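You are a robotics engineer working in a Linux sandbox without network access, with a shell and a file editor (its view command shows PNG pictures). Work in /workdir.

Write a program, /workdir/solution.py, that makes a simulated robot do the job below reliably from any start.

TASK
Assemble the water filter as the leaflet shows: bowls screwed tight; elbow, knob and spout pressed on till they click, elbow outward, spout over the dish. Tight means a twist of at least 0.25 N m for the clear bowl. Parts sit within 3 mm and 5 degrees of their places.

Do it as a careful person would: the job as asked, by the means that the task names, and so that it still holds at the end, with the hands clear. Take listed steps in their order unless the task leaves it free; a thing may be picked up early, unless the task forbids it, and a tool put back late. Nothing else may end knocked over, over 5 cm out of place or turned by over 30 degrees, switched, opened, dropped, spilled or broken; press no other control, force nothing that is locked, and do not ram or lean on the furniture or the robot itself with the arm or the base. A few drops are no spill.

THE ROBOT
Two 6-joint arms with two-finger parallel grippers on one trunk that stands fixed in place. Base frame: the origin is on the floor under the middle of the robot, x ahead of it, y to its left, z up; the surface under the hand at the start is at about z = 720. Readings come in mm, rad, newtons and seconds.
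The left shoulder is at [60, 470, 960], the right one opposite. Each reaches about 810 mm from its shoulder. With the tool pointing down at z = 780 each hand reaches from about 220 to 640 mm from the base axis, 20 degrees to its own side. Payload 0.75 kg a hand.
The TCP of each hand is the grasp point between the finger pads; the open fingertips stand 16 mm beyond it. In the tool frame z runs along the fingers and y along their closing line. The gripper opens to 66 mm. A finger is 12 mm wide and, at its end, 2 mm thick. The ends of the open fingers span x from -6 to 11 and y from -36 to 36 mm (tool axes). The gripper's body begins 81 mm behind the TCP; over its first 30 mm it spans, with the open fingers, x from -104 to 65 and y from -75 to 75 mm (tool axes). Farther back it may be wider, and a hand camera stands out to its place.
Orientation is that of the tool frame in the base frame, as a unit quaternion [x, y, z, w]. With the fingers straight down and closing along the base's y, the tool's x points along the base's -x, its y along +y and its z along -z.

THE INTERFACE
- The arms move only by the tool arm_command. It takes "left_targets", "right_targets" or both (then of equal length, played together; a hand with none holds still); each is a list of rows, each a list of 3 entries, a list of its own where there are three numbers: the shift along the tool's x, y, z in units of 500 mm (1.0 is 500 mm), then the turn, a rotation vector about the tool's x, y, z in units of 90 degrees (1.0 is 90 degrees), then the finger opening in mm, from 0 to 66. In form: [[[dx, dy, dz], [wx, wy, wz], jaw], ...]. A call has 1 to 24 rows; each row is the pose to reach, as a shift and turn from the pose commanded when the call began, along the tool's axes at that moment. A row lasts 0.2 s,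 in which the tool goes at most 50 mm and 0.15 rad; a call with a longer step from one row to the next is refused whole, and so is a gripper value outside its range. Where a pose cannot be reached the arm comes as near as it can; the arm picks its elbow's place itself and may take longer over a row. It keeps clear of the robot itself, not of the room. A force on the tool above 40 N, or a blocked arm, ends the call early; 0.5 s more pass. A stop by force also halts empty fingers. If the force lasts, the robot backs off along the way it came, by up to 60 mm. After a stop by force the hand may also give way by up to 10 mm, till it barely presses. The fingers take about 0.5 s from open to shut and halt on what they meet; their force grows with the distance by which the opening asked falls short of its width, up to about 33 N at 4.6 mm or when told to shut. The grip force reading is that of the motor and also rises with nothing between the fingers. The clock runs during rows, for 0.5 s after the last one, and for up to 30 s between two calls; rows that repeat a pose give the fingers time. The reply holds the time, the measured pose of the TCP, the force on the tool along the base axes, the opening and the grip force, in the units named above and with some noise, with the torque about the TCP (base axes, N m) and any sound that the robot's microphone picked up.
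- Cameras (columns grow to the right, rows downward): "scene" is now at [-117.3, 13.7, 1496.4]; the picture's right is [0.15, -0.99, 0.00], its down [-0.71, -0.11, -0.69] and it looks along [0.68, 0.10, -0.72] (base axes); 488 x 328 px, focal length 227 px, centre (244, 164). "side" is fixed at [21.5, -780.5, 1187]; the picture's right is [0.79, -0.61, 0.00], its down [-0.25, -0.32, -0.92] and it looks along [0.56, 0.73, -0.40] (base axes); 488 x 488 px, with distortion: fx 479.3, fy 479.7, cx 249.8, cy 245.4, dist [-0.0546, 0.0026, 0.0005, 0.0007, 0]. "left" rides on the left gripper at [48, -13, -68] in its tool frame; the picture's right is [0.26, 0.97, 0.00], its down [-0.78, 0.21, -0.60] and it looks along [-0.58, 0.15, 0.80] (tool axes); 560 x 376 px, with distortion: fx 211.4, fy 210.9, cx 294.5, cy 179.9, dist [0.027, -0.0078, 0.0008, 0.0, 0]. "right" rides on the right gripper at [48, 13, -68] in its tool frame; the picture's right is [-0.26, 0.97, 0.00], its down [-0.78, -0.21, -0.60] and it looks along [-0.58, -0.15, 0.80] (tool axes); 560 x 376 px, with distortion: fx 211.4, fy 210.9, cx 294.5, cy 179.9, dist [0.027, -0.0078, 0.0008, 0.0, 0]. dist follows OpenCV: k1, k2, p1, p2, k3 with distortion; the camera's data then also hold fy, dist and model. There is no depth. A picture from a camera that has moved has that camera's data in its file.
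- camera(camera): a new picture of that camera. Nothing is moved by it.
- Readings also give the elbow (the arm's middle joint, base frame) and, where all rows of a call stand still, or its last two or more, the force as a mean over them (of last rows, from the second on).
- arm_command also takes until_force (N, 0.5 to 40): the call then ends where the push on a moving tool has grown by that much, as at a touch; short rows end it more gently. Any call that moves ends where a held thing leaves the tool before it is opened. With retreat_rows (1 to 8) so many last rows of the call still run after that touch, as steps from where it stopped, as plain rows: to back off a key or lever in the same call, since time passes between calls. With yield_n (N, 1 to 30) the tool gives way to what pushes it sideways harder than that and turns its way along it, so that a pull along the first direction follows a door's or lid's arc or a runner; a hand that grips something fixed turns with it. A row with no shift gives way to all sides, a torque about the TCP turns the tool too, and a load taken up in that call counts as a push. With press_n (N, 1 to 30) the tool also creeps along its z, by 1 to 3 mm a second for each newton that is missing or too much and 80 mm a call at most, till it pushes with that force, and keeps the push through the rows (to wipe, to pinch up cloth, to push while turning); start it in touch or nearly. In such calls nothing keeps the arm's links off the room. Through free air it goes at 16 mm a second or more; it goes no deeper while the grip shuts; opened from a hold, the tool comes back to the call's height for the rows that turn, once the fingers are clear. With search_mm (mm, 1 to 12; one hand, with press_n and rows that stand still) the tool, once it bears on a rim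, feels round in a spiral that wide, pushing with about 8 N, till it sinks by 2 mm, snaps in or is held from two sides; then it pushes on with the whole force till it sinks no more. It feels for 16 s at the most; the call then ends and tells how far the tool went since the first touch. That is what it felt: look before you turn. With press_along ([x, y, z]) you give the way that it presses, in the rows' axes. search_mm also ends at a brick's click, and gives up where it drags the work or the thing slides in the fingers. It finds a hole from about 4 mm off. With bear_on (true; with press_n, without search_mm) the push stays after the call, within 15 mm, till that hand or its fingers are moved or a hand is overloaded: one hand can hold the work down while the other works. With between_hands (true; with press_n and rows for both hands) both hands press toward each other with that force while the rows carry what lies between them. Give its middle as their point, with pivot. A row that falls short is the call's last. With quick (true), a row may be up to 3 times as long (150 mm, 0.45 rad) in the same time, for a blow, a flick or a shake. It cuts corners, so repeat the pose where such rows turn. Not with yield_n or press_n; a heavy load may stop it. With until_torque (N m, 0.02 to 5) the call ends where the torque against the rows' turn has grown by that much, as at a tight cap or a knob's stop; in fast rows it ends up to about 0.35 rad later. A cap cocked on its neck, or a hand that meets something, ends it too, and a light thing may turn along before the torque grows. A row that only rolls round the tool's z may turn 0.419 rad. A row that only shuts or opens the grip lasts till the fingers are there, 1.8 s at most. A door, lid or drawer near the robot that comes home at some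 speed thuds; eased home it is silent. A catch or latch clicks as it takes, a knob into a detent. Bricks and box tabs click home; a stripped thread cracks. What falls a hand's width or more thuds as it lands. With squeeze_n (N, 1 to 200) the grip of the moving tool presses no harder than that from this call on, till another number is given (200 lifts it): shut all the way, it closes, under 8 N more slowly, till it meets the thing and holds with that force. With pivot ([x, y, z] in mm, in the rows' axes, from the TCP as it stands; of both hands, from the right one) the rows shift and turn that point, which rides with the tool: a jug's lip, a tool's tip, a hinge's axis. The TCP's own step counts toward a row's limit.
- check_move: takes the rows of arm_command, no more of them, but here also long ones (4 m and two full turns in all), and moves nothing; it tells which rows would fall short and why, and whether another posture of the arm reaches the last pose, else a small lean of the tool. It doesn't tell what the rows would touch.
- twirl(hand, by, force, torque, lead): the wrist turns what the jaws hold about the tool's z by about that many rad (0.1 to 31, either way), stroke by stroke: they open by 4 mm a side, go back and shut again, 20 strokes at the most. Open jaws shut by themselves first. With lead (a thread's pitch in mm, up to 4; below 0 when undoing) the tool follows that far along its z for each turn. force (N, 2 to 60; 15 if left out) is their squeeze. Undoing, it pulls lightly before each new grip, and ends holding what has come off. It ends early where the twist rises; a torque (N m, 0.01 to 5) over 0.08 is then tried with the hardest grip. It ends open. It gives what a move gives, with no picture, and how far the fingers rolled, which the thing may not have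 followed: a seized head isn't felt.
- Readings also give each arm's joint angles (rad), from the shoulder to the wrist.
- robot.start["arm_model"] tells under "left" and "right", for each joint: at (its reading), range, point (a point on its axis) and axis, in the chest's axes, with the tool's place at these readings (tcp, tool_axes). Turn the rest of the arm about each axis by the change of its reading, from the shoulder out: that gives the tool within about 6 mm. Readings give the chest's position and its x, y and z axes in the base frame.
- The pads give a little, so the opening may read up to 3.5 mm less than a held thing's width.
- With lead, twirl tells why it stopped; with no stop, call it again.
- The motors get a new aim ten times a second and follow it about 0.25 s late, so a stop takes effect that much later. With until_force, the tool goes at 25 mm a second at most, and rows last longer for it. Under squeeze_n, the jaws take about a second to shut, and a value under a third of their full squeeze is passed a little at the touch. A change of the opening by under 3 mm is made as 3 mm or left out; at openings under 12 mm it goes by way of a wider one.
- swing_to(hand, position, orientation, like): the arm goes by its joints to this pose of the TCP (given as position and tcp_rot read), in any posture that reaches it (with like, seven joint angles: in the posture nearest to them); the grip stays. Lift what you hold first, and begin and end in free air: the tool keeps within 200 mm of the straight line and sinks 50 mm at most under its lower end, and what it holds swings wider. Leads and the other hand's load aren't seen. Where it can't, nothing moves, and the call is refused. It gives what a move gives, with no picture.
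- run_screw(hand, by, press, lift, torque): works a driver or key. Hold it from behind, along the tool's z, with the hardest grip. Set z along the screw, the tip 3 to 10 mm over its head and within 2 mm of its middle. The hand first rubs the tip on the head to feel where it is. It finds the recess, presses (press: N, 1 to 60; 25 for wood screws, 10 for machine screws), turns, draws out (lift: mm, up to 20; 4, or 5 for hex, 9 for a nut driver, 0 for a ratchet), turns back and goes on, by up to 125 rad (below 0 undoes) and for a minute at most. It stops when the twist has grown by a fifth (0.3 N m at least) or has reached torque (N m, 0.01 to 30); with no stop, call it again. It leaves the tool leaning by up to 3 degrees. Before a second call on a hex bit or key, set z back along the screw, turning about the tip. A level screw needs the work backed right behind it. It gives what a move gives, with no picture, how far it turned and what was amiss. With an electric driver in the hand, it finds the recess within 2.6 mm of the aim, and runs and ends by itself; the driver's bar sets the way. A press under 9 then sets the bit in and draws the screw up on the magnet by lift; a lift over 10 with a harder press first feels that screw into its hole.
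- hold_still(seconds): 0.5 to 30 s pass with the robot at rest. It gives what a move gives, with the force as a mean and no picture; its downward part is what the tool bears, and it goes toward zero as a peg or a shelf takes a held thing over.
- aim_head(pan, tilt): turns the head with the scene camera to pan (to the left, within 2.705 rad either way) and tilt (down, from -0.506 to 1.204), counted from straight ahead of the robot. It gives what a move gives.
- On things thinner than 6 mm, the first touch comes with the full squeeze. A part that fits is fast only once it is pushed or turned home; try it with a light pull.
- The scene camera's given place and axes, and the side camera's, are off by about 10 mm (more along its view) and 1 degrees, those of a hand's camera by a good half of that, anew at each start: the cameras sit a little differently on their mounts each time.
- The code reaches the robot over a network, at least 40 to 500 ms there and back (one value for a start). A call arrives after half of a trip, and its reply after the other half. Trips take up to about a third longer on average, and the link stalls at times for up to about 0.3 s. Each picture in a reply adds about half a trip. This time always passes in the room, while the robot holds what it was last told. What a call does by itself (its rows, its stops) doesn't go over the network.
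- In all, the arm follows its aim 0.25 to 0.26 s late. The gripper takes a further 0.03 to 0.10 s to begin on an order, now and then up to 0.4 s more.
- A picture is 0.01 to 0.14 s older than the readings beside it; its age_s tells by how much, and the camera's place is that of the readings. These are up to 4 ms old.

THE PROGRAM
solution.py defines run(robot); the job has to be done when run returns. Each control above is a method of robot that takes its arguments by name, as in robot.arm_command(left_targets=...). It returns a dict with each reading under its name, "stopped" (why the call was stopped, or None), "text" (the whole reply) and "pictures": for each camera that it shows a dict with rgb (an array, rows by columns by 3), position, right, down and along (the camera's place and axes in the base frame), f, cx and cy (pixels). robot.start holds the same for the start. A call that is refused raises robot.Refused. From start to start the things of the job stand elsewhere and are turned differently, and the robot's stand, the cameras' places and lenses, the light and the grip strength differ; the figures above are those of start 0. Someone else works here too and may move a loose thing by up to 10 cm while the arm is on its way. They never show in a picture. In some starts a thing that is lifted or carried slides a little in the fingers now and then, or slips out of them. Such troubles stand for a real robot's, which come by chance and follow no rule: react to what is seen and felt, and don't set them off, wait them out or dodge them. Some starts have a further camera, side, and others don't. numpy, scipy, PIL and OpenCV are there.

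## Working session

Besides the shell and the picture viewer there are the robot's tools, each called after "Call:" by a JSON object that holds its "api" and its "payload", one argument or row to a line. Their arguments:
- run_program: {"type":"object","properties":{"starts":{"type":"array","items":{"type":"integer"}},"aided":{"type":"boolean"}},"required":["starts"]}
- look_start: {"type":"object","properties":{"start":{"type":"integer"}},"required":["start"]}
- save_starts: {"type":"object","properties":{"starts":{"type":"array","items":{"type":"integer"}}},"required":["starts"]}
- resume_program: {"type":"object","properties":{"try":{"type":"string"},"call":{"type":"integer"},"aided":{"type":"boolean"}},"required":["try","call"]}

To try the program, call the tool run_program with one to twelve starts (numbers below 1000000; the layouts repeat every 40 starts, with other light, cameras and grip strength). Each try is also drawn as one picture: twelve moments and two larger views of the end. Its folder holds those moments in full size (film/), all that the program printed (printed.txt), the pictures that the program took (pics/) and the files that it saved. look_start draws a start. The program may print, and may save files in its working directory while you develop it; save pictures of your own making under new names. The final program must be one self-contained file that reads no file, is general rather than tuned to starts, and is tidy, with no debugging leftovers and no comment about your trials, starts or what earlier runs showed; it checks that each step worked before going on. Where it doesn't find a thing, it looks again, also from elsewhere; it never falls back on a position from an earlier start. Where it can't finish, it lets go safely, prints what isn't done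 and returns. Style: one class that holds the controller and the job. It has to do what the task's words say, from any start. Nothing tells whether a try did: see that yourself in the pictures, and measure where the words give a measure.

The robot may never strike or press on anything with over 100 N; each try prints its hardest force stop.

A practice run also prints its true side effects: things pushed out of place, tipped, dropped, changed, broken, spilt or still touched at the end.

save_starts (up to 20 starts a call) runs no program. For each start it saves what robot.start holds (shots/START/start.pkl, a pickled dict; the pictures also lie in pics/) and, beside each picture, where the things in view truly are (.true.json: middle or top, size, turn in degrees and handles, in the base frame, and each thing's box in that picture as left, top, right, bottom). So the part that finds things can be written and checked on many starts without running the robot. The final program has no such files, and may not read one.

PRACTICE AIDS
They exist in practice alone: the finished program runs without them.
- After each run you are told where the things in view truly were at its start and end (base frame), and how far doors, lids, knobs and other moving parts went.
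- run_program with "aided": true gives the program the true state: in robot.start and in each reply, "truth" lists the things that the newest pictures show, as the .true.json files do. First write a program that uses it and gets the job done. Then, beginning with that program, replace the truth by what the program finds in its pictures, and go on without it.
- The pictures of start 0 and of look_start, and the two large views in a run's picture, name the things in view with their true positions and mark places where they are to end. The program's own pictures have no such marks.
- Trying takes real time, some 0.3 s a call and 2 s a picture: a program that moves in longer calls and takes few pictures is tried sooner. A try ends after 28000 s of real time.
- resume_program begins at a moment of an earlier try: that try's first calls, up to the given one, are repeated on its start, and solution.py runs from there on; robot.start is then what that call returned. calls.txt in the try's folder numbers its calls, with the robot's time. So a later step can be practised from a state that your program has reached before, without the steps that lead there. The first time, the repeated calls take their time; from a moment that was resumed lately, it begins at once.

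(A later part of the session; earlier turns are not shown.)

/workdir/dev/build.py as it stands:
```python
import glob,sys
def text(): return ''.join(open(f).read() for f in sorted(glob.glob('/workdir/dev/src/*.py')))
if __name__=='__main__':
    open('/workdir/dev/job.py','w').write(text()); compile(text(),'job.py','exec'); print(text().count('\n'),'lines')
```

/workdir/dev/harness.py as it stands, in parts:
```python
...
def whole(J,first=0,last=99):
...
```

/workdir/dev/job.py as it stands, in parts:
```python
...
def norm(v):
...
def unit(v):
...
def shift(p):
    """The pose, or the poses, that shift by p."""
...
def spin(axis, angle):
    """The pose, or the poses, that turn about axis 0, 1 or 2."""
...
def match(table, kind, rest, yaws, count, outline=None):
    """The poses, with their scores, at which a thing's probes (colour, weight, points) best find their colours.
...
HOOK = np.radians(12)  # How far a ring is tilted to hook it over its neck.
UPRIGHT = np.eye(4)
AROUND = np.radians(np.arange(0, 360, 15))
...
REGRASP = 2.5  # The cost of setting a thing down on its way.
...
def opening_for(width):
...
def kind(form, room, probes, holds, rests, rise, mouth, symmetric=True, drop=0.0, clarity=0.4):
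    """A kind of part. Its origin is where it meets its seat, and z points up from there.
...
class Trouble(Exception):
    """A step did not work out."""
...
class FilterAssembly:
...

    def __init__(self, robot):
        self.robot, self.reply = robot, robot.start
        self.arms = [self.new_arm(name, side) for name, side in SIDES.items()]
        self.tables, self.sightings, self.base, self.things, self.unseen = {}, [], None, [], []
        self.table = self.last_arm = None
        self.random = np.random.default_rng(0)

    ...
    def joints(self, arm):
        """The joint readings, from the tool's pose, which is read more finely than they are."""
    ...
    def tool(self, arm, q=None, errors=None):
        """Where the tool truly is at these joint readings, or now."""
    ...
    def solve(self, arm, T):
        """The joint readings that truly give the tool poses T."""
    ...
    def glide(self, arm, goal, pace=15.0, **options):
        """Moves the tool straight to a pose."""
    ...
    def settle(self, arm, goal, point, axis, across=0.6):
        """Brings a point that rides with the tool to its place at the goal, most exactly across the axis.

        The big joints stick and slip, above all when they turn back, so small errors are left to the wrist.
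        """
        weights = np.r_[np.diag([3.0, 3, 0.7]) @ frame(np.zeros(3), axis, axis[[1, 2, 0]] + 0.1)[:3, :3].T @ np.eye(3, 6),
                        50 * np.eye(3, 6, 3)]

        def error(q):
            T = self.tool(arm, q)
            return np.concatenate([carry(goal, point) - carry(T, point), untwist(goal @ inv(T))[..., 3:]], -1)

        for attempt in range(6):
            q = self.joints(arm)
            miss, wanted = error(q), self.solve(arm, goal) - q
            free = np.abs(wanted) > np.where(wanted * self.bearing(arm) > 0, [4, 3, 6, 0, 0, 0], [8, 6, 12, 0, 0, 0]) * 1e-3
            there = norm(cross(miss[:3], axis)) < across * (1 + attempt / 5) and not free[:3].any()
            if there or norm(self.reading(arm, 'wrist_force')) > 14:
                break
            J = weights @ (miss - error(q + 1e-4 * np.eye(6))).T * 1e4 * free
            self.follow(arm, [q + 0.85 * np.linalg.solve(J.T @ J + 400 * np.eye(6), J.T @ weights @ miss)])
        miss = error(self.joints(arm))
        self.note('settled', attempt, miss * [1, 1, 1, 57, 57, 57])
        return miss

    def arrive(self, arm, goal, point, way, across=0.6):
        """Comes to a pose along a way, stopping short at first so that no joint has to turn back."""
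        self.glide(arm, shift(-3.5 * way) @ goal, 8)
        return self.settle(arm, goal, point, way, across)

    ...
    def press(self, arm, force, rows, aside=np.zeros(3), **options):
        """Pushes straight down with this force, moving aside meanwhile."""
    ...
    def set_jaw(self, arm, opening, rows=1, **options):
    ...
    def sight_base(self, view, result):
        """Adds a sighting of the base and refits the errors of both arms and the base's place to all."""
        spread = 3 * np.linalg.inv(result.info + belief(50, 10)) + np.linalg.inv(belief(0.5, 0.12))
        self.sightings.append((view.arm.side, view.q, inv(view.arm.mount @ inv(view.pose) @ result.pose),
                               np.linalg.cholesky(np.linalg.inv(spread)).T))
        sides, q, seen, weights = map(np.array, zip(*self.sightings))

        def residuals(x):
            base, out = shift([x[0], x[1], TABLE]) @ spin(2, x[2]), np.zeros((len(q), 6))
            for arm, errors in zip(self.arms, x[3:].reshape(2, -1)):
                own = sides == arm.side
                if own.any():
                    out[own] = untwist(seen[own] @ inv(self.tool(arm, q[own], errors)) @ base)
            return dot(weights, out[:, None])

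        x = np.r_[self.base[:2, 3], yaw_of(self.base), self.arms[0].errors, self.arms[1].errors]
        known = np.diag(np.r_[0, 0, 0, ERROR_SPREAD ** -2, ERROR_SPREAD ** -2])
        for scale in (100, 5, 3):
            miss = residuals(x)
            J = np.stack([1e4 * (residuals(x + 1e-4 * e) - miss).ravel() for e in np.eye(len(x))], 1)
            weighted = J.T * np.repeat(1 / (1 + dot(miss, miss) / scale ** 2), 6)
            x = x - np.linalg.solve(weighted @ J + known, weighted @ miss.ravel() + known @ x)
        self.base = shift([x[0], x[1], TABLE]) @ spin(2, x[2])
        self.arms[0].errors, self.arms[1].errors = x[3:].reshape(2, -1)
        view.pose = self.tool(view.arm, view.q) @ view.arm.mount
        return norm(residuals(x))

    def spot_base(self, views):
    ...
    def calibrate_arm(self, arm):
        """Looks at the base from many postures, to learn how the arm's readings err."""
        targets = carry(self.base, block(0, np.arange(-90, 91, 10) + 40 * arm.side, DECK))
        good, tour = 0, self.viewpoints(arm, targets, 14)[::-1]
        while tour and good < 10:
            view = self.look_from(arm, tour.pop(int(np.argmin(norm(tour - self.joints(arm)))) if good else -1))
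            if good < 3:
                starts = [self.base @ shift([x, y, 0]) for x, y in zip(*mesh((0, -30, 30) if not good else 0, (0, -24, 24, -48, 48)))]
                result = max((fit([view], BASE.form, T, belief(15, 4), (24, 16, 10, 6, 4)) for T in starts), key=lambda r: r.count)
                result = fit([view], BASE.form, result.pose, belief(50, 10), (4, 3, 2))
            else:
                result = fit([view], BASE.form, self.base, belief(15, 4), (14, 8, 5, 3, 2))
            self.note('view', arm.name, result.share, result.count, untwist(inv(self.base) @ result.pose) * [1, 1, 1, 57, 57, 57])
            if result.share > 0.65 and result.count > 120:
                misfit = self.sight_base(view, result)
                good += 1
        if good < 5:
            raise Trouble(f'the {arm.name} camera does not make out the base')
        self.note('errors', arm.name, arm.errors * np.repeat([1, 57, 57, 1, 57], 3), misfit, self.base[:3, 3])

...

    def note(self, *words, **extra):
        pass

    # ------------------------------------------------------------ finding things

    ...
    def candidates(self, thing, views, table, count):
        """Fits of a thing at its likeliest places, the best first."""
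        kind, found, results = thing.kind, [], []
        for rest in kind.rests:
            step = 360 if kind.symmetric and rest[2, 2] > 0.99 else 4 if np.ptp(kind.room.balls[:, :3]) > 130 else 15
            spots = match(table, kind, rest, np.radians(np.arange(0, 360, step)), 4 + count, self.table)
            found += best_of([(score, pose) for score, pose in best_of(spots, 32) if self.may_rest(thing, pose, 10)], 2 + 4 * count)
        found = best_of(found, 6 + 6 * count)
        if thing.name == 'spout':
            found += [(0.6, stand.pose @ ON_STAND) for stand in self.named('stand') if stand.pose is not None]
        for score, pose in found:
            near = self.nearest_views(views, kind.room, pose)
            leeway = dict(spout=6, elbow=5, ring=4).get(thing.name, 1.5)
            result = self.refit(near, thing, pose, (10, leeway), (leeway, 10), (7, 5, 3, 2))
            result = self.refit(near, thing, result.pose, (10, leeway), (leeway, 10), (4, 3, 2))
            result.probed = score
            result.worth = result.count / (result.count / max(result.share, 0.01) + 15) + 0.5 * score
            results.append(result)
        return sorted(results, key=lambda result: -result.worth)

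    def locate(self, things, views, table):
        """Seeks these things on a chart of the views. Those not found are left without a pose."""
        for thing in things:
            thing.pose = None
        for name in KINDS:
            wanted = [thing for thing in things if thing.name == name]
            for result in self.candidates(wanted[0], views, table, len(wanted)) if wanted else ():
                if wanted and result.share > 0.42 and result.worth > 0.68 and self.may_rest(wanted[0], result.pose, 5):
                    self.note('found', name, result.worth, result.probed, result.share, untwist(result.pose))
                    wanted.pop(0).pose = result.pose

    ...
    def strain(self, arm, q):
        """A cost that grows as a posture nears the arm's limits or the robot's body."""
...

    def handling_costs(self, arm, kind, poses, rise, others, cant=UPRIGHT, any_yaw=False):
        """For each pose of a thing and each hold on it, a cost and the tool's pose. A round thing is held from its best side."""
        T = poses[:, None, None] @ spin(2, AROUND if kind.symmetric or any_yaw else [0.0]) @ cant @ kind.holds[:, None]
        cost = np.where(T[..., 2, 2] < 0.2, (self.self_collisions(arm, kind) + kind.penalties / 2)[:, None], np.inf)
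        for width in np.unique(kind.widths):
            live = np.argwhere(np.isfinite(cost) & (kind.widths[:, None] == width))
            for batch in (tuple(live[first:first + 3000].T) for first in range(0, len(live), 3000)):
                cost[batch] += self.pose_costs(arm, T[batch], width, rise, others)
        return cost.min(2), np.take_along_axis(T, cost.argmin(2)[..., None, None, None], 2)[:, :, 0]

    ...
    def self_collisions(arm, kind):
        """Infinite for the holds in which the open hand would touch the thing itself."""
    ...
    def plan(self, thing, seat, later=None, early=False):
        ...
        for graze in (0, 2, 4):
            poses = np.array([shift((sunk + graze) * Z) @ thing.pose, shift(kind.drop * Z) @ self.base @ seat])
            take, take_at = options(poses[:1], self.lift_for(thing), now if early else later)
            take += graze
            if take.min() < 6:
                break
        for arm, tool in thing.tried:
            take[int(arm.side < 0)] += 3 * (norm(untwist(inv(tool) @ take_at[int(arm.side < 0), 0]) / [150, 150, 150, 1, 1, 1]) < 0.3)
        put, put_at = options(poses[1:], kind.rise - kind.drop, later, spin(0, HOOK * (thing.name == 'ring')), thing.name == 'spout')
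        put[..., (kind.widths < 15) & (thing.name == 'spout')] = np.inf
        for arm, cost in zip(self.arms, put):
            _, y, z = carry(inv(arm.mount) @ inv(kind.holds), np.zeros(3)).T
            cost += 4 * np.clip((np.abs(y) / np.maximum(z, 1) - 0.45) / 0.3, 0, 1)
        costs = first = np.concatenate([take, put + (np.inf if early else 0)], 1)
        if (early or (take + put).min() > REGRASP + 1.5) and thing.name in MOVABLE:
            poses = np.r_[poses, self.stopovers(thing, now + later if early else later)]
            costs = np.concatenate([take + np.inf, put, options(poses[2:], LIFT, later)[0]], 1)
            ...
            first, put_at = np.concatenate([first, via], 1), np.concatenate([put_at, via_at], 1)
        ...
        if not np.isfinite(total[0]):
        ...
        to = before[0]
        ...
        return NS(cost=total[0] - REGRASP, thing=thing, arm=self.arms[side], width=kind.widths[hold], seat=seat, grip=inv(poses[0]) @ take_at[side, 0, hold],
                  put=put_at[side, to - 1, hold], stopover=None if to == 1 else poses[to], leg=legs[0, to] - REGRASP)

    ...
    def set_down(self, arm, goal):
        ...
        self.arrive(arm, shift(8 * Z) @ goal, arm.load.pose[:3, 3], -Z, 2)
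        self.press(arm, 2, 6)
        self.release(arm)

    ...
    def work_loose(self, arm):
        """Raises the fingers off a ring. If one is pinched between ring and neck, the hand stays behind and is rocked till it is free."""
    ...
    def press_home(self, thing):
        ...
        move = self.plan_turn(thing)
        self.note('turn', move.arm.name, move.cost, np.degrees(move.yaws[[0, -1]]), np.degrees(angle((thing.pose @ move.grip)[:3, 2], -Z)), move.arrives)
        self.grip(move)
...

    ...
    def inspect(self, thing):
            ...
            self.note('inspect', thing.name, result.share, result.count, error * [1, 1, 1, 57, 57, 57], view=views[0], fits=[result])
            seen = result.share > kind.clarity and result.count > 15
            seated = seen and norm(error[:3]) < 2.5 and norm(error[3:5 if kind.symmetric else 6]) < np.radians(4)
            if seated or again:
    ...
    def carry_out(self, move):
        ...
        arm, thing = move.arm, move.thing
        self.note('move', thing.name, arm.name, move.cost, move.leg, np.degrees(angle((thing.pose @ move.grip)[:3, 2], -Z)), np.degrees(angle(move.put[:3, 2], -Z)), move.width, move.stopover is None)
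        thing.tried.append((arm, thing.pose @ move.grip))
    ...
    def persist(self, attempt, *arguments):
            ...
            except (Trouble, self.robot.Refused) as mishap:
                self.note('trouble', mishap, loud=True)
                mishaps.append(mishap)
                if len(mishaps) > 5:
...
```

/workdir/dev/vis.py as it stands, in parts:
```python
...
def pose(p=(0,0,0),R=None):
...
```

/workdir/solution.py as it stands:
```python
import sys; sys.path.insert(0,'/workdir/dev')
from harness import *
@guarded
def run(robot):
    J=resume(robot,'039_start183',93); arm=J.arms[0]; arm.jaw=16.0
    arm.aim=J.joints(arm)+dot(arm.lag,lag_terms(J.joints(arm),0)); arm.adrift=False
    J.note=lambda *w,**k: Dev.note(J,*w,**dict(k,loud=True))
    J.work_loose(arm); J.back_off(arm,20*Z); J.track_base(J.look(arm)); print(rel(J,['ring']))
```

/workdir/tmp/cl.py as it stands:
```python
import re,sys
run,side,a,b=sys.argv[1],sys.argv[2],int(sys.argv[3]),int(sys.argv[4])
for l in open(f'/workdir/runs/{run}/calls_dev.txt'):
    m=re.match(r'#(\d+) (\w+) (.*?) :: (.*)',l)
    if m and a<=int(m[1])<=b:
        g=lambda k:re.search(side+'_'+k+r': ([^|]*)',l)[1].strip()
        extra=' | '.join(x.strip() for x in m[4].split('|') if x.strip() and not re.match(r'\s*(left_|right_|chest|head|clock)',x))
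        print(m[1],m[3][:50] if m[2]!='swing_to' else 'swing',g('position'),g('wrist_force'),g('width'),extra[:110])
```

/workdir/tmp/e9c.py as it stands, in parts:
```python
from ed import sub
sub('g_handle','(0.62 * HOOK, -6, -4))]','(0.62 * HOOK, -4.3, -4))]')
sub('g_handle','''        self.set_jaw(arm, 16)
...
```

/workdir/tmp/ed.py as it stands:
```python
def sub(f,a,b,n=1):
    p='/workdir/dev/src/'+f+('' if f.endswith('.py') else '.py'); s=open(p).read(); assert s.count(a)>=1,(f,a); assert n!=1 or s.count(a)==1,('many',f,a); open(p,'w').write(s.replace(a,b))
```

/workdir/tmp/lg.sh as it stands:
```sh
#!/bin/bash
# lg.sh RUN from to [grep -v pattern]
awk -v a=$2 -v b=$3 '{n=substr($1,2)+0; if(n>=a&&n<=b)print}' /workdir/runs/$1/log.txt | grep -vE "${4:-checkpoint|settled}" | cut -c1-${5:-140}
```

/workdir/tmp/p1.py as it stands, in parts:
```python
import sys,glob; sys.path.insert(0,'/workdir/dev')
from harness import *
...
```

```bash
cd /workdir/tmp && cat > e9d.py <<'EOF'
from ed import sub
sub('g_handle','''        self.press(arm, 2, 6)
''','''        self.press(arm, 4, 7)
''')
sub('g_handle','''            seen = result.share > kind.clarity and result.count > 15
''','''            error[2] = max(error[2], error[2] / 2)  # Nothing can lie below its seat.
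            seen = result.share > kind.clarity and result.count > 15
''')
sub('f_plan','''    def handling_costs(self, arm, kind, poses, rise, others, cant=UPRIGHT, any_yaw=False):
        """For each pose of a thing and each hold on it, a cost and the tool's pose. A round thing is held from its best side."""
        T = poses[:, None, None] @ spin(2, AROUND if kind.symmetric or any_yaw else [0.0]) @ cant @ kind.holds[:, None]
        cost = np.where(T[..., 2, 2] < 0.2, (self.self_collisions(arm, kind) + kind.penalties / 2)[:, None], np.inf)
''','''    def handling_costs(self, arm, kind, poses, rise, others, hooked=False, any_yaw=False):
        """For each pose of a thing and each hold on it, a cost and the tool's pose. A round thing is held from its best side."""
        poses = poses[:, None, None] @ spin(2, AROUND if kind.symmetric or any_yaw else [0.0])
        T = poses @ spin(0, HOOK * hooked) @ kind.holds[:, None]
        cost = np.where(T[..., 2, 2] < 0.2, (self.self_collisions(arm, kind) + kind.penalties / 2)[:, None], np.inf)
        if hooked:
            cost += self.strain(arm, self.solve(arm, poses @ shift([0, 5, -6]) @ spin(0, 0.6 * HOOK) @ kind.holds[:, None])) / 2
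''')
sub('f_plan',"later, spin(0, HOOK * (thing.name == 'ring')), thing.name == 'spout')","later, thing.name == 'ring', thing.name == 'spout')")
sub('f_plan',''', leg=legs[0, to] - REGRASP)''',')')
sub('g_handle',"move.cost, move.leg, ","move.cost, ")
sub('e_find','''            result.probed = score
''','')
sub('e_find',"result.worth, result.probed, ","result.worth, ")
sub('d_robot',"misfit = self.sight_base(view, result)","self.sight_base(view, result)")
sub('d_robot',", 3), misfit, self.base",", 3), self.base")
sub('d_robot','''        view.pose = self.tool(view.arm, view.q) @ view.arm.mount
        return norm(residuals(x))
''','')
sub('d_robot','''        miss = error(self.joints(arm))
        self.note('settled', attempt, miss * [1, 1, 1, 57, 57, 57])
        return miss
''','''        self.note('settled', attempt, error(self.joints(arm)) * [1, 1, 1, 57, 57, 57])
''')
sub('d_robot',"        return self.settle(arm, goal, point, way, across)","        self.settle(arm, goal, point, way, across)")
sub('g_handle','''                self.note('trouble', mishap, loud=True)
''','''                self.note('trouble', mishap)
                print(f'Mishap: {mishap}.')
''')
EOF
python3 e9d.py && sed -i 's/m.leg/m.cost/' p1.py && cd .. && python3 dev/build.py && cat > dev/final.py <<'EOF'
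import re,sys,ast
sys.path.insert(0,'/workdir/dev')
from build import text
s=text()
s=s.replace("\n    def note(self, *words, **extra):\n        pass\n","")
s=''.join(l for l in s.splitlines(True) if not re.match(r'\s*self\.note\(',l))
assert 'note(' not in s
tree=ast.parse(s)
open(sys.argv[1] if len(sys.argv)>1 else '/workdir/solution.py','w').write(s)
# unused names
names=[n.id for n in ast.walk(tree) if isinstance(n,ast.Name) and isinstance(n.ctx,ast.Load)]+[n.attr for n in ast.walk(tree) if isinstance(n,ast.Attribute) and isinstance(n.ctx,ast.Load)]
for n in ast.walk(tree):
    if isinstance(n,ast.FunctionDef):
        if n.name not in names and n.name not in('run','__init__'): print('unused def',n.name)
        loads={m.id for m in ast.walk(n) if isinstance(m,ast.Name) and isinstance(m.ctx,ast.Load)}
        for m in ast.walk(n):
            if isinstance(m,ast.Name) and isinstance(m.ctx,ast.Store) and m.id not in loads and m.id!='_': print('unused local',n.name,m.id)
        for a in n.args.args:
            if a.arg not in loads and a.arg!='self': print('unused arg',n.name,a.arg)
for n in tree.body:
    if isinstance(n,ast.Assign):
        for m in ast.walk(n):
            if isinstance(m,ast.Name) and isinstance(m.ctx,ast.Store) and m.id not in names: print('unused global',m.id)
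print(s.count('\n'),'lines; longest',max(map(len,s.splitlines())),'; >130:',sum(len(l)>130 for l in s.splitlines()))
EOF
python3 dev/final.py tmp/final.py; cd tmp; python3 p1.py 184 186
```

```text
1815 lines
unused local plan cost
unused local plan cost
unused global _
1787 lines; longest 174 ; >130: 38
184 [474.  -3.] elb:L15.9(34,35)L7.0(32,60)L0.7(20,20) spo:R5.8(11,8)R2.3(38,54) Tr0.4(-45>0,10) 24s
186 [ 479. -102.] cer:L3.6(60,60) [l8,14] bow:L7.5(12,13)L4.2(42,50)R0.9(40,40) elb:R15.5(29,28)L7.0(47,45)L0.5(10,10) spo:R7.0(17,17)R2.1(38,54) Tr0.4(-45>0,0) 69s
```

```bash
cd /workdir; for r in runs/03[1-9]_start*; do [ -f $r/log.txt ] && awk -v r=$r '/ move | turn /{m=$3" "$(NF-1); ph="lift"} /held/{ph="carry"} /lowered|hook/{ph="insert"} /left the tool|slipped/{print substr(r,6), $1, m, ph; want=1} /found/{if(want){print "    ->",$0; want=0}}' $r/log.txt; done | cut -c1-120; sh tmp/lg.sh 039_start156 940 1000 "settled" 140
```

```text
031_start42 #760 spout 9 carry
    -> #818 found spout 0.73 0.62 0.43 [941.4 -616.6 727.9 -0.06 2.21 -2.17]
031_start48 #549 bowl 52 carry
    -> #569 found bowl 1.42 1.08 0.90 [459.6 455.1 749.2 -0.16 1.61 0.15]
033_start146 #121 spout 20 carry
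    -> #141 found spout 1.16 0.80 0.78 [513.6 -422.6 735.5 1.60 -0.38 -0.39]
034_start147 #407 bowl 52 carry
    -> #424 found bowl 1.24 0.96 0.77 [447.4 536.6 749.6 -1.66 0.92 1.57]
034_start147 #536 bowl 52 lift
034_start147 #537 bowl 52 carry
    -> #555 found bowl 1.05 0.94 0.59 [670.4 215.3 751.1 -0.75 1.48 0.73]
034_start153 #317 bowl 52 carry
    -> #338 found bowl 1.37 1.01 0.88 [764.7 252.9 750.4 0.88 1.44 -0.84]
034_start153 #346 bowl 58 carry
    -> #401 found bowl 1.37 1.06 0.86 [325.5 386.8 749.3 0.52 1.55 -0.50]
039_start156 #325 bowl 52 carry
    -> #347 found bowl 1.33 0.97 0.86 [508.7 423.2 750.9 -1.89 0.63 1.82]
039_start156 #669 bowl 52 carry
    -> #691 found bowl 1.24 0.93 0.79 [465.1 297.5 749.6 1.65 0.93 -1.56]
039_start156 #955 spout 20 carry
    -> #974 found spout 1.17 0.78 0.79 [537.2 -525.5 733.8 0.10 2.29 2.13]
#941 lowered grid [1.60 -1.19 -0.88 -0.42 -0.40 -0.04] [-1.50 -1.20 9.9] None
#941 lowered grid [1.60 -1.19 -0.88 -0.42 -0.40 -0.04] [-1.50 -1.20 9.9] None
#945 base 0.94 75 [-0.53 -0.06 -0.16 -0.11 0.01 -0.01]
#945 inspect grid 0.81 44 [0.06 0.24 -0.87 0.10 0.56 0.02]
#945 truth base [467.0, -48.0] -88.0 grid[0, -185, 36] y62 t0
#945 checkpoint step 13
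#945 move spout right 6.02 1.25 10.05 7.50 20 False
#947 close spout 0.57 66 [-0.02 0.35 0.48 -0.75 0.10 0.15]
#949 close spout 0.51 60 [-0.27 0.04 -0.03 -0.10 0.09 0.10]
#952 gripped [20.6] [31.5]
#954 held spout 0.05 5 [-0.05 -0.33 -0.53 -0.09 0.08 -0.01] [21.3]
#955 trouble stopped in row 1 (right hand): the held thing left the tool; the commanded pose is now the measured one
#965 base 0.86 147 [0.41 0.18 -0.28 0.01 0.00 0.12]
#974 found spout 1.17 0.78 0.79 [537.2 -525.5 733.8 0.10 2.29 2.13]
#974 move spout right 5.94 1.17 20.87 22.50 20 False
#976 close spout 0.74 43 [2.06 -0.24 -1.02 -0.04 -1.96 0.14]
#978 close spout 0.57 32 [0.34 -0.10 0.29 0.10 0.31 -0.02]
#981 gripped [20.6] [31.8]
#983 held spout 0.42 22 [-0.01 -0.07 0.32 0.38 0.74 0.24] [20.6]
#985 held spout 0.69 34 [0.27 0.78 0.41 -1.28 0.01 0.08] [20.6]
#992 move spout right 2.15 2.15 38.50 54.00 20 True
#994 close spout 0.88 60 [0.79 -0.32 -6.6 -0.00 -0.17 0.01]
#996 close spout 0.85 53 [-0.06 0.68 -0.30 -0.06 0.12 -0.00]
#999 gripped [20.7] [31.8]
```

```bash
cd /workdir; cat > tmp/drop_stub.py <<'EOF'
import sys; sys.path.insert(0,'/workdir/dev')
from harness import *
DROPS={5:'ring knob',6:'ring dish sediment',7:'grid carbon elbow',8:'knob dish ring',9:'grid ceramic elbow spout'}
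class Dropper(Dev):
    def hover(s,move):
        if move.thing.name in s.drops:
            s.drops.remove(move.thing.name); arm=move.arm
            way=unit((arm.root-s.tool(arm)[:3,3])*[1,1,0])*(60 if move.thing.name=='ring' else 10)
            s.glide(arm,shift(way+15*Z)@s.tool(arm)); s.set_jaw(arm,opening_for(move.width),2); s.set_jaw(arm,0)
            raise Trouble('forced drop of '+move.thing.name)
        return super().hover(move)
@guarded
def run(robot):
    n=int(os.getcwd().split('start')[-1]); J=Dropper(robot); J.drops=DROPS[n%5+5].split() if n>=1000 else []
    whole(J)
EOF
cp tmp/drop_stub.py solution.py
```

```text
(no output)
```

Call:
{"api": "run_program", "payload": {
  "starts": [200,201,202,203,204,1005,1006,1007,1008,1009],
  "aided": true
}}

```text
start 200: the program ran to its end; ended at 1776 s after 977 calls; force stops 0; side effects: none; picture: runs/041_start200/film.png
truly, at the start (base frame, mm): red seal ring middle [413.0, 131.0, 734.0], turned -87.0 degrees; sediment candle middle [644.0, 362.0, 767.0], turned -2.0 degrees; red seal ring middle [415.0, 55.0, 734.0], turned -94.0 degrees; carbon candle middle [491.0, 352.0, 767.0], turned 129.0 degrees; red seal ring middle [414.0, -56.0, 734.0], turned -86.0 degrees; ceramic candle middle [382.0, 397.0, 767.0], turned -106.0 degrees; drip dish middle [544.0, -294.0, 732.0], turned -94.0 degrees; drip grid middle [418.0, -246.0, 727.0], turned -118.0 degrees; clear bowl middle [391.0, 258.0, 748.0], turned -57.0 degrees; clear bowl middle [658.0, 456.0, 748.0], turned 155.0 degrees; clear bowl middle [637.0, 153.0, 748.0], turned 56.0 degrees; blue inlet elbow middle [455.0, -432.0, 729.0], turned -60.0 degrees; green knob middle [557.0, -381.0, 730.0], turned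 80.0 degrees; chrome spout middle [689.0, -293.0, 730.0], turned -14.0 degrees; filter base middle [525.0, 2.0, 746.0], turned -90.0 degrees
truly, at the end (base frame, mm): red seal ring middle [521.0, 48.0, 750.0], turned -129.0 degrees; sediment candle middle [520.0, 135.0, 795.0], turned -27.0 degrees; red seal ring middle [520.0, 134.0, 750.0], turned -120.0 degrees; carbon candle middle [521.0, 48.0, 795.0], turned 8.0 degrees; red seal ring middle [521.0, -39.0, 750.0], turned -52.0 degrees; ceramic candle middle [521.0, -39.0, 795.0], turned 31.0 degrees; drip dish middle [523.0, -183.0, 743.0], turned -78.0 degrees; drip grid middle [523.0, -183.0, 756.0], turned -58.0 degrees; clear bowl middle [521.0, 48.0, 801.0], turned 174.0 degrees; clear bowl middle [520.0, 135.0, 801.0], turned -169.0 degrees; clear bowl middle [521.0, -39.0, 801.0], turned -157.0 degrees; blue inlet elbow middle [520.0, 208.0, 765.0], turned -89.0 degrees; green knob middle [494.0, -112.0, 759.0], turned 114.0 degrees; chrome spout middle [535.0, -145.0, 827.0], turned -92.0 degrees
calls 973 real 2434s cpu 77s sim 1767.9 mem 293

start 201: the program ran to its end; ended at 1416 s after 801 calls; force stops 0; side effects: none; picture: runs/041_start201/film.png
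truly, at the start (base frame, mm): red seal ring middle [314.0, 177.0, 734.0], turned -90.0 degrees; sediment candle middle [398.0, 395.0, 767.0], turned -97.0 degrees; red seal ring middle [316.0, 80.0, 734.0], turned -93.0 degrees; carbon candle middle [291.0, 484.0, 767.0], turned 110.0 degrees; red seal ring middle [314.0, 3.0, 734.0], turned -90.0 degrees; ceramic candle middle [298.0, 377.0, 767.0], turned 129.0 degrees; drip dish middle [542.0, -49.0, 732.0], turned 20.0 degrees; drip grid middle [320.0, -230.0, 727.0], turned 86.0 degrees; clear bowl middle [629.0, 400.0, 748.0], turned -167.0 degrees; clear bowl middle [486.0, 494.0, 748.0], turned -176.0 degrees; clear bowl middle [537.0, 204.0, 748.0], turned -112.0 degrees; blue inlet elbow middle [615.0, -167.0, 729.0], turned -180.0 degrees; green knob middle [298.0, -298.0, 730.0], turned -52.0 degrees; chrome spout middle [591.0, -356.0, 734.0], turned 3.0 degrees; filter base middle [425.0, 52.0, 746.0], turned -90.0 degrees; leaflet middle [700.0, 121.0, 853.0], turned -92.0 degrees
truly, at the end (base frame, mm): red seal ring middle [417.0, 102.0, 750.0], turned -131.0 degrees; sediment candle middle [417.0, 189.0, 795.0], turned -126.0 degrees; red seal ring middle [417.0, 16.0, 750.0], turned -59.0 degrees; carbon candle middle [417.0, 103.0, 795.0], turned -13.0 degrees; red seal ring middle [417.0, 189.0, 750.0], turned -142.0 degrees; ceramic candle middle [417.0, 15.0, 795.0], turned -123.0 degrees; drip dish middle [418.0, -128.0, 743.0], turned -21.0 degrees; drip grid middle [417.0, -127.0, 756.0], turned 103.0 degrees; clear bowl middle [417.0, 190.0, 801.0], turned 57.0 degrees; clear bowl middle [417.0, 103.0, 801.0], turned 170.0 degrees; clear bowl middle [417.0, 16.0, 801.0], turned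 163.0 degrees; blue inlet elbow middle [416.0, 263.0, 765.0], turned -90.0 degrees; green knob middle [389.0, -57.0, 759.0], turned -150.0 degrees; chrome spout middle [432.0, -91.0, 827.0], turned -90.0 degrees
calls 797 real 2217s cpu 70s sim 1409.6 mem 293

start 202: the program ran to its end; ended at 760 s after 430 calls; force stops 0; side effects: none; picture: runs/041_start202/film.png
truly, at the start (base frame, mm): red seal ring middle [316.0, 31.0, 734.0], turned -93.0 degrees; sediment candle middle [530.0, -62.0, 767.0], turned -148.0 degrees; red seal ring middle [314.0, -60.0, 734.0], turned -90.0 degrees; carbon candle middle [304.0, 406.0, 767.0], turned -122.0 degrees; red seal ring middle [314.0, -147.0, 734.0], turned -90.0 degrees; ceramic candle middle [551.0, 84.0, 767.0], turned 8.0 degrees; drip dish middle [440.0, -420.0, 732.0], turned 25.0 degrees; drip grid middle [319.0, -253.0, 727.0], turned -66.0 degrees; clear bowl middle [437.0, 223.0, 748.0], turned -122.0 degrees; clear bowl middle [647.0, 314.0, 748.0], turned 17.0 degrees; clear bowl middle [406.0, 397.0, 748.0], turned -37.0 degrees; blue inlet elbow middle [588.0, -284.0, 729.0], turned 14.0 degrees; green knob middle [664.0, -325.0, 730.0], turned -92.0 degrees; chrome spout middle [584.0, -469.0, 730.0], turned -33.0 degrees; filter base middle [425.0, -98.0, 746.0], turned -90.0 degrees
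truly, at the end (base frame, mm): red seal ring middle [424.0, 36.0, 750.0], turned 34.0 degrees; sediment candle middle [424.0, 37.0, 795.0], turned -138.0 degrees; red seal ring middle [424.0, -138.0, 750.0], turned -54.0 degrees; carbon candle middle [425.0, -51.0, 795.0], turned 53.0 degrees; red seal ring middle [424.0, -49.0, 750.0], turned -63.0 degrees; ceramic candle middle [503.0, 3.0, 739.0], turned -178.0 degrees; drip dish middle [440.0, -420.0, 732.0], turned 25.0 degrees; drip grid middle [319.0, -253.0, 727.0], turned -66.0 degrees; clear bowl middle [437.0, 223.0, 748.0], turned -122.0 degrees; clear bowl middle [647.0, 314.0, 748.0], turned 17.0 degrees; clear bowl middle [406.0, 397.0, 748.0], turned -37.0 degrees; blue inlet elbow middle [318.0, 194.0, 737.0], turned 179.0 degrees; green knob middle [664.0, -325.0, 730.0], turned -92.0 degrees; chrome spout middle [584.0, -469.0, 730.0], turned -33.0 degrees
Mishap: stopped in row 5 (left hand): the held thing left the tool; the commanded pose is now the measured one.
Mishap: no hand can bring the ceramic to its seat.
Mishap: no hand can bring the ceramic to its seat.
Mishap: no hand can bring the ceramic to its seat.
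Mishap: no hand can bring the ceramic to its seat.
Mishap: no hand can bring the ceramic to its seat.
GAVE UP no hand can bring the ceramic to its seat
calls 428 real 783s cpu 76s sim 750.9 mem 294

start 203: the program ran to its end; ended at 1394 s after 811 calls; force stops 0; side effects: none; picture: runs/041_start203/film.png
truly, at the start (base frame, mm): red seal ring middle [311.0, 67.0, 734.0], turned -86.0 degrees; sediment candle middle [509.0, 224.0, 767.0], turned 76.0 degrees; red seal ring middle [314.0, -21.0, 734.0], turned -86.0 degrees; carbon candle middle [658.0, 298.0, 767.0], turned -70.0 degrees; red seal ring middle [314.0, -97.0, 734.0], turned -90.0 degrees; ceramic candle middle [436.0, 317.0, 767.0], turned 164.0 degrees; drip dish middle [448.0, -345.0, 732.0], turned 10.0 degrees; drip grid middle [268.0, -187.0, 727.0], turned 20.0 degrees; clear bowl middle [336.0, 311.0, 748.0], turned -155.0 degrees; clear bowl middle [320.0, 190.0, 748.0], turned 145.0 degrees; clear bowl middle [331.0, 416.0, 748.0], turned -162.0 degrees; blue inlet elbow middle [333.0, -290.0, 729.0], turned 2.0 degrees; green knob middle [512.0, -23.0, 730.0], turned 93.0 degrees; chrome spout middle [515.0, -411.0, 738.0], turned 163.0 degrees; filter base middle [425.0, -48.0, 746.0], turned -90.0 degrees; leaflet middle [657.0, 17.0, 853.0], turned -87.0 degrees
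truly, at the end (base frame, mm): red seal ring middle [410.0, 88.0, 750.0], turned -41.0 degrees; sediment candle middle [410.0, 88.0, 795.0], turned 75.0 degrees; red seal ring middle [413.0, -86.0, 750.0], turned -53.0 degrees; carbon candle middle [412.0, 1.0, 795.0], turned 1.0 degrees; red seal ring middle [412.0, 1.0, 750.0], turned -24.0 degrees; ceramic candle middle [413.0, -86.0, 795.0], turned -78.0 degrees; drip dish middle [414.0, -230.0, 743.0], turned 26.0 degrees; drip grid middle [413.0, -230.0, 756.0], turned 74.0 degrees; clear bowl middle [412.0, 1.0, 801.0], turned -178.0 degrees; clear bowl middle [411.0, 88.0, 801.0], turned 78.0 degrees; clear bowl middle [413.0, -86.0, 801.0], turned 177.0 degrees; blue inlet elbow middle [410.0, 161.0, 765.0], turned -90.0 degrees; green knob middle [385.0, -159.0, 759.0], turned 52.0 degrees; chrome spout middle [422.0, -191.0, 827.0], turned -99.0 degrees
Mishap: there is no free way for the arm.
calls 807 real 2031s cpu 71s sim 1388.0 mem 294

start 204: the program ran to its end; ended at 1499 s after 866 calls; force stops 0; side effects: none; picture: runs/041_start204/film.png
truly, at the start (base frame, mm): red seal ring middle [364.0, -23.0, 734.0], turned -90.0 degrees; sediment candle middle [390.0, 205.0, 767.0], turned 173.0 degrees; red seal ring middle [362.0, -111.0, 734.0], turned -91.0 degrees; carbon candle middle [474.0, 214.0, 767.0], turned -61.0 degrees; red seal ring middle [360.0, -202.0, 734.0], turned -90.0 degrees; ceramic candle middle [591.0, -71.0, 767.0], turned -65.0 degrees; drip dish middle [578.0, -305.0, 732.0], turned -126.0 degrees; drip grid middle [421.0, -431.0, 727.0], turned -9.0 degrees; clear bowl middle [368.0, 339.0, 748.0], turned 49.0 degrees; clear bowl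 middle [673.0, 239.0, 748.0], turned -84.0 degrees; clear bowl middle [588.0, 133.0, 748.0], turned -4.0 degrees; blue inlet elbow middle [667.0, -535.0, 729.0], turned 118.0 degrees; green knob middle [567.0, -212.0, 730.0], turned 37.0 degrees; chrome spout middle [468.0, -567.0, 730.0], turned 116.0 degrees; filter base middle [475.0, -148.0, 746.0], turned -90.0 degrees
truly, at the end (base frame, mm): red seal ring middle [465.0, -20.0, 750.0], turned -130.0 degrees; sediment candle middle [466.0, -20.0, 795.0], turned 83.0 degrees; red seal ring middle [467.0, -193.0, 750.0], turned -160.0 degrees; carbon candle middle [467.0, -107.0, 795.0], turned -111.0 degrees; red seal ring middle [466.0, -107.0, 750.0], turned -166.0 degrees; ceramic candle middle [468.0, -194.0, 795.0], turned -5.0 degrees; drip dish middle [468.0, -338.0, 743.0], turned -108.0 degrees; drip grid middle [468.0, -338.0, 756.0], turned 51.0 degrees; clear bowl middle [466.0, -20.0, 801.0], turned 86.0 degrees; clear bowl middle [467.0, -194.0, 801.0], turned -78.0 degrees; clear bowl middle [467.0, -107.0, 801.0], turned 176.0 degrees; blue inlet elbow middle [465.0, 53.0, 765.0], turned -89.0 degrees; green knob middle [440.0, -267.0, 759.0], turned 36.0 degrees; chrome spout middle [482.0, -300.0, 827.0], turned -90.0 degrees
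calls 862 real 2192s cpu 99s sim 1492.2 mem 291

start 1005: the program ran to its end; ended at 1611 s after 945 calls; force stops 0; side effects: none; picture: runs/041_start1005/film.png
truly, at the start (base frame, mm): red seal ring middle [361.0, 30.0, 734.0], turned -86.0 degrees; sediment candle middle [438.0, 205.0, 767.0], turned -100.0 degrees; red seal ring middle [363.0, -73.0, 734.0], turned -89.0 degrees; carbon candle middle [362.0, 139.0, 767.0], turned -151.0 degrees; red seal ring middle [364.0, -147.0, 734.0], turned -90.0 degrees; ceramic candle middle [595.0, 49.0, 767.0], turned 18.0 degrees; drip dish middle [477.0, -377.0, 732.0], turned 78.0 degrees; drip grid middle [741.0, -325.0, 727.0], turned 128.0 degrees; clear bowl middle [584.0, 360.0, 748.0], turned 68.0 degrees; clear bowl middle [425.0, 424.0, 748.0], turned 160.0 degrees; clear bowl middle [560.0, 186.0, 748.0], turned -10.0 degrees; blue inlet elbow middle [576.0, -111.0, 729.0], turned 129.0 degrees; green knob middle [334.0, -237.0, 730.0], turned 47.0 degrees; chrome spout middle [412.0, -494.0, 730.0], turned -78.0 degrees; filter base middle [475.0, -98.0, 746.0], turned -90.0 degrees; leaflet middle [775.0, -49.0, 853.0], turned -95.0 degrees
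truly, at the end (base frame, mm): red seal ring middle [472.0, 36.0, 750.0], turned 77.0 degrees; sediment candle middle [473.0, 35.0, 795.0], turned 24.0 degrees; red seal ring middle [472.0, -53.0, 750.0], turned -32.0 degrees; carbon candle middle [472.0, -52.0, 795.0], turned 138.0 degrees; red seal ring middle [470.0, -139.0, 750.0], turned -43.0 degrees; ceramic candle middle [471.0, -138.0, 795.0], turned 121.0 degrees; drip dish middle [468.0, -282.0, 743.0], turned 109.0 degrees; drip grid middle [468.0, -281.0, 756.0], turned -114.0 degrees; clear bowl middle [472.0, 35.0, 801.0], turned 100.0 degrees; clear bowl middle [471.0, -52.0, 801.0], turned 145.0 degrees; clear bowl middle [470.0, -139.0, 801.0], turned -115.0 degrees; blue inlet elbow middle [474.0, 109.0, 765.0], turned -93.0 degrees; green knob middle [441.0, -211.0, 759.0], turned -67.0 degrees; chrome spout middle [482.0, -245.0, 827.0], turned -92.0 degrees
Mishap: forced drop of ring.
Mishap: forced drop of knob.
calls 941 real 2206s cpu 98s sim 1605.2 mem 292

start 1006: the program ran to its end; ended at 2096 s after 986 calls; force stops 0; side effects: none; picture: runs/041_start1006/film.png
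truly, at the start (base frame, mm): red seal ring middle [313.0, 86.0, 734.0], turned -88.0 degrees; sediment candle middle [305.0, 180.0, 767.0], turned 35.0 degrees; red seal ring middle [314.0, -10.0, 734.0], turned -90.0 degrees; carbon candle middle [298.0, 343.0, 767.0], turned 97.0 degrees; red seal ring middle [314.0, -97.0, 734.0], turned -90.0 degrees; ceramic candle middle [560.0, 60.0, 767.0], turned 51.0 degrees; drip dish middle [685.0, -366.0, 732.0], turned 93.0 degrees; drip grid middle [298.0, -214.0, 727.0], turned -160.0 degrees; clear bowl middle [394.0, 267.0, 748.0], turned 76.0 degrees; clear bowl middle [516.0, 355.0, 748.0], turned 128.0 degrees; clear bowl middle [591.0, 219.0, 748.0], turned 80.0 degrees; blue inlet elbow middle [544.0, -44.0, 729.0], turned 159.0 degrees; green knob middle [509.0, -206.0, 730.0], turned -91.0 degrees; chrome spout middle [425.0, -384.0, 730.0], turned -7.0 degrees; filter base middle [425.0, -48.0, 746.0], turned -90.0 degrees; leaflet middle [717.0, -73.0, 853.0], turned -86.0 degrees
truly, at the end (base frame, mm): red seal ring middle [396.0, 3.0, 750.0], turned -126.0 degrees; sediment candle middle [396.0, 90.0, 795.0], turned -125.0 degrees; red seal ring middle [396.0, 91.0, 750.0], turned -165.0 degrees; carbon candle middle [396.0, 3.0, 795.0], turned -165.0 degrees; red seal ring middle [395.0, -82.0, 750.0], turned -61.0 degrees; ceramic candle middle [396.0, -83.0, 795.0], turned 98.0 degrees; drip dish middle [397.0, -227.0, 743.0], turned 126.0 degrees; drip grid middle [397.0, -227.0, 756.0], turned -126.0 degrees; clear bowl middle [396.0, 4.0, 801.0], turned 7.0 degrees; clear bowl middle [396.0, 91.0, 801.0], turned 33.0 degrees; clear bowl middle [396.0, -83.0, 801.0], turned 161.0 degrees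; blue inlet elbow middle [396.0, 164.0, 765.0], turned -89.0 degrees; green knob middle [368.0, -156.0, 759.0], turned -69.0 degrees; chrome spout middle [410.0, -190.0, 827.0], turned -90.0 degrees
Mishap: forced drop of ring.
Mishap: forced drop of sediment.
Mishap: the bowl does not go into its seat.
Mishap: the bowl is not where it was.
Mishap: forced drop of dish.
Mishap: the dish is not where it was.
calls 982 real 2679s cpu 76s sim 2087.4 mem 299

start 1007: the program ran to its end; ended at 1591 s after 919 calls; force stops 0; side effects: none; picture: runs/041_start1007/film.png
truly, at the start (base frame, mm): red seal ring middle [313.0, 119.0, 734.0], turned -92.0 degrees; sediment candle middle [395.0, 405.0, 767.0], turned -83.0 degrees; red seal ring middle [314.0, 40.0, 734.0], turned -90.0 degrees; carbon candle middle [362.0, 309.0, 767.0], turned 176.0 degrees; red seal ring middle [317.0, -37.0, 734.0], turned -90.0 degrees; ceramic candle middle [529.0, 121.0, 767.0], turned 156.0 degrees; drip dish middle [323.0, -211.0, 732.0], turned -75.0 degrees; drip grid middle [350.0, -309.0, 727.0], turned -78.0 degrees; clear bowl middle [541.0, 200.0, 748.0], turned -57.0 degrees; clear bowl middle [467.0, 435.0, 748.0], turned 96.0 degrees; clear bowl middle [451.0, 302.0, 769.0], turned -114.0 degrees; blue inlet elbow middle [525.0, -74.0, 729.0], turned -155.0 degrees; green knob middle [544.0, 26.0, 730.0], turned -149.0 degrees; chrome spout middle [533.0, -355.0, 730.0], turned 36.0 degrees; filter base middle [425.0, 2.0, 746.0], turned -90.0 degrees; leaflet middle [716.0, 15.0, 853.0], turned -84.0 degrees
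truly, at the end (base frame, mm): red seal ring middle [411.0, 142.0, 750.0], turned -31.0 degrees; sediment candle middle [411.0, 142.0, 795.0], turned -113.0 degrees; red seal ring middle [412.0, 57.0, 750.0], turned -151.0 degrees; carbon candle middle [411.0, 55.0, 795.0], turned 52.0 degrees; red seal ring middle [411.0, -31.0, 750.0], turned -137.0 degrees; ceramic candle middle [410.0, -32.0, 795.0], turned -119.0 degrees; drip dish middle [409.0, -175.0, 743.0], turned -62.0 degrees; drip grid middle [409.0, -175.0, 756.0], turned -100.0 degrees; clear bowl middle [410.0, -31.0, 801.0], turned 119.0 degrees; clear bowl middle [411.0, 56.0, 801.0], turned -169.0 degrees; clear bowl middle [411.0, 143.0, 801.0], turned -136.0 degrees; blue inlet elbow middle [411.0, 216.0, 765.0], turned -90.0 degrees; green knob middle [382.0, -104.0, 759.0], turned -99.0 degrees; chrome spout middle [423.0, -138.0, 827.0], turned -92.0 degrees
Mishap: the elbow is not where it was.
Mishap: forced drop of carbon.
Mishap: forced drop of elbow.
Mishap: forced drop of grid.
calls 915 real 2193s cpu 110s sim 1584.8 mem 325

start 1008: the program ran to its end; ended at 547 s after 316 calls; force stops 0; side effects: none; picture: runs/041_start1008/film.png
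truly, at the start (base frame, mm): red seal ring middle [414.0, 86.0, 734.0], turned -89.0 degrees; sediment candle middle [678.0, 348.0, 767.0], turned 137.0 degrees; red seal ring middle [415.0, -20.0, 734.0], turned -95.0 degrees; carbon candle middle [389.0, 338.0, 767.0], turned -148.0 degrees; red seal ring middle [414.0, -97.0, 734.0], turned -90.0 degrees; ceramic candle middle [632.0, 240.0, 767.0], turned -27.0 degrees; drip dish middle [415.0, -253.0, 732.0], turned 170.0 degrees; drip grid middle [410.0, -424.0, 727.0], turned -177.0 degrees; clear bowl middle [586.0, 363.0, 748.0], turned 85.0 degrees; clear bowl middle [456.0, 435.0, 748.0], turned 30.0 degrees; clear bowl middle [453.0, 242.0, 748.0], turned -154.0 degrees; blue inlet elbow middle [518.0, -360.0, 729.0], turned -72.0 degrees; green knob middle [561.0, -429.0, 730.0], turned -121.0 degrees; chrome spout middle [654.0, -413.0, 735.0], turned 166.0 degrees; filter base middle [525.0, -48.0, 746.0], turned -90.0 degrees; leaflet middle [739.0, -40.0, 853.0], turned -90.0 degrees
truly, at the end (base frame, mm): red seal ring middle [376.0, 130.0, 724.0], turned -88.0 degrees; sediment candle middle [678.0, 348.0, 767.0], turned 137.0 degrees; red seal ring middle [525.0, 86.0, 750.0], turned -144.0 degrees; carbon candle middle [389.0, 338.0, 767.0], turned -148.0 degrees; red seal ring middle [525.0, -1.0, 750.0], turned -3.0 degrees; ceramic candle middle [632.0, 240.0, 767.0], turned -27.0 degrees; drip dish middle [415.0, -253.0, 732.0], turned 170.0 degrees; drip grid middle [410.0, -424.0, 727.0], turned -177.0 degrees; clear bowl middle [586.0, 363.0, 748.0], turned 85.0 degrees; clear bowl middle [456.0, 435.0, 748.0], turned 30.0 degrees; clear bowl middle [453.0, 242.0, 748.0],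 turned -154.0 degrees; blue inlet elbow middle [413.0, -330.0, 729.0], turned 0.0 degrees; green knob middle [561.0, -429.0, 730.0], turned -121.0 degrees; chrome spout middle [654.0, -413.0, 735.0], turned 166.0 degrees
Mishap: forced drop of ring.
Mishap: no hand can bring the ring to its seat.
Mishap: no hand can bring the ring to its seat.
Mishap: no hand can bring the ring to its seat.
Mishap: no hand can bring the ring to its seat.
Mishap: no hand can bring the ring to its seat.
Mishap: no hand can bring the ring to its seat.
GAVE UP no hand can bring the ring to its seat
calls 314 real 562s cpu 48s sim 540.9 mem 294

start 1009: the program ran to its end; ended at 1834 s after 987 calls; force stops 0; side effects: none; picture: runs/041_start1009/film.png
truly, at the start (base frame, mm): red seal ring middle [364.0, 70.0, 734.0], turned -88.0 degrees; sediment candle middle [362.0, 175.0, 767.0], turned 88.0 degrees; red seal ring middle [364.0, -10.0, 734.0], turned -90.0 degrees; carbon candle middle [595.0, 147.0, 767.0], turned -5.0 degrees; red seal ring middle [364.0, -105.0, 734.0], turned -96.0 degrees; ceramic candle middle [501.0, 420.0, 767.0], turned -30.0 degrees; drip dish middle [439.0, -333.0, 732.0], turned 85.0 degrees; drip grid middle [344.0, -255.0, 727.0], turned 101.0 degrees; clear bowl middle [469.0, 316.0, 748.0], turned -48.0 degrees; clear bowl middle [579.0, 11.0, 748.0], turned 106.0 degrees; clear bowl middle [333.0, 364.0, 748.0], turned -103.0 degrees; blue inlet elbow middle [498.0, -458.0, 729.0], turned 155.0 degrees; green knob middle [346.0, -183.0, 730.0], turned -73.0 degrees; chrome spout middle [573.0, -170.0, 734.0], turned -50.0 degrees; filter base middle [475.0, -48.0, 746.0], turned -90.0 degrees
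truly, at the end (base frame, mm): red seal ring middle [459.0, 82.0, 750.0], turned -103.0 degrees; sediment candle middle [459.0, 82.0, 795.0], turned -153.0 degrees; red seal ring middle [459.0, -5.0, 750.0], turned -155.0 degrees; carbon candle middle [458.0, -6.0, 795.0], turned -20.0 degrees; red seal ring middle [458.0, -92.0, 750.0], turned 135.0 degrees; ceramic candle middle [457.0, -93.0, 795.0], turned 56.0 degrees; drip dish middle [456.0, -236.0, 743.0], turned 88.0 degrees; drip grid middle [455.0, -236.0, 756.0], turned 128.0 degrees; clear bowl middle [458.0, -92.0, 801.0], turned 145.0 degrees; clear bowl middle [458.0, -5.0, 801.0], turned -154.0 degrees; clear bowl middle [459.0, 82.0, 801.0], turned 80.0 degrees; blue inlet elbow middle [460.0, 155.0, 765.0], turned -90.0 degrees; green knob middle [429.0, -165.0, 759.0], turned -82.0 degrees; chrome spout middle [470.0, -199.0, 827.0], turned -91.0 degrees
Mishap: forced drop of ceramic.
Mishap: the elbow is not where it was.
Mishap: forced drop of elbow.
Mishap: forced drop of grid.
Mishap: forced drop of spout.
calls 983 real 2486s cpu 81s sim 1826.5 mem 307
```

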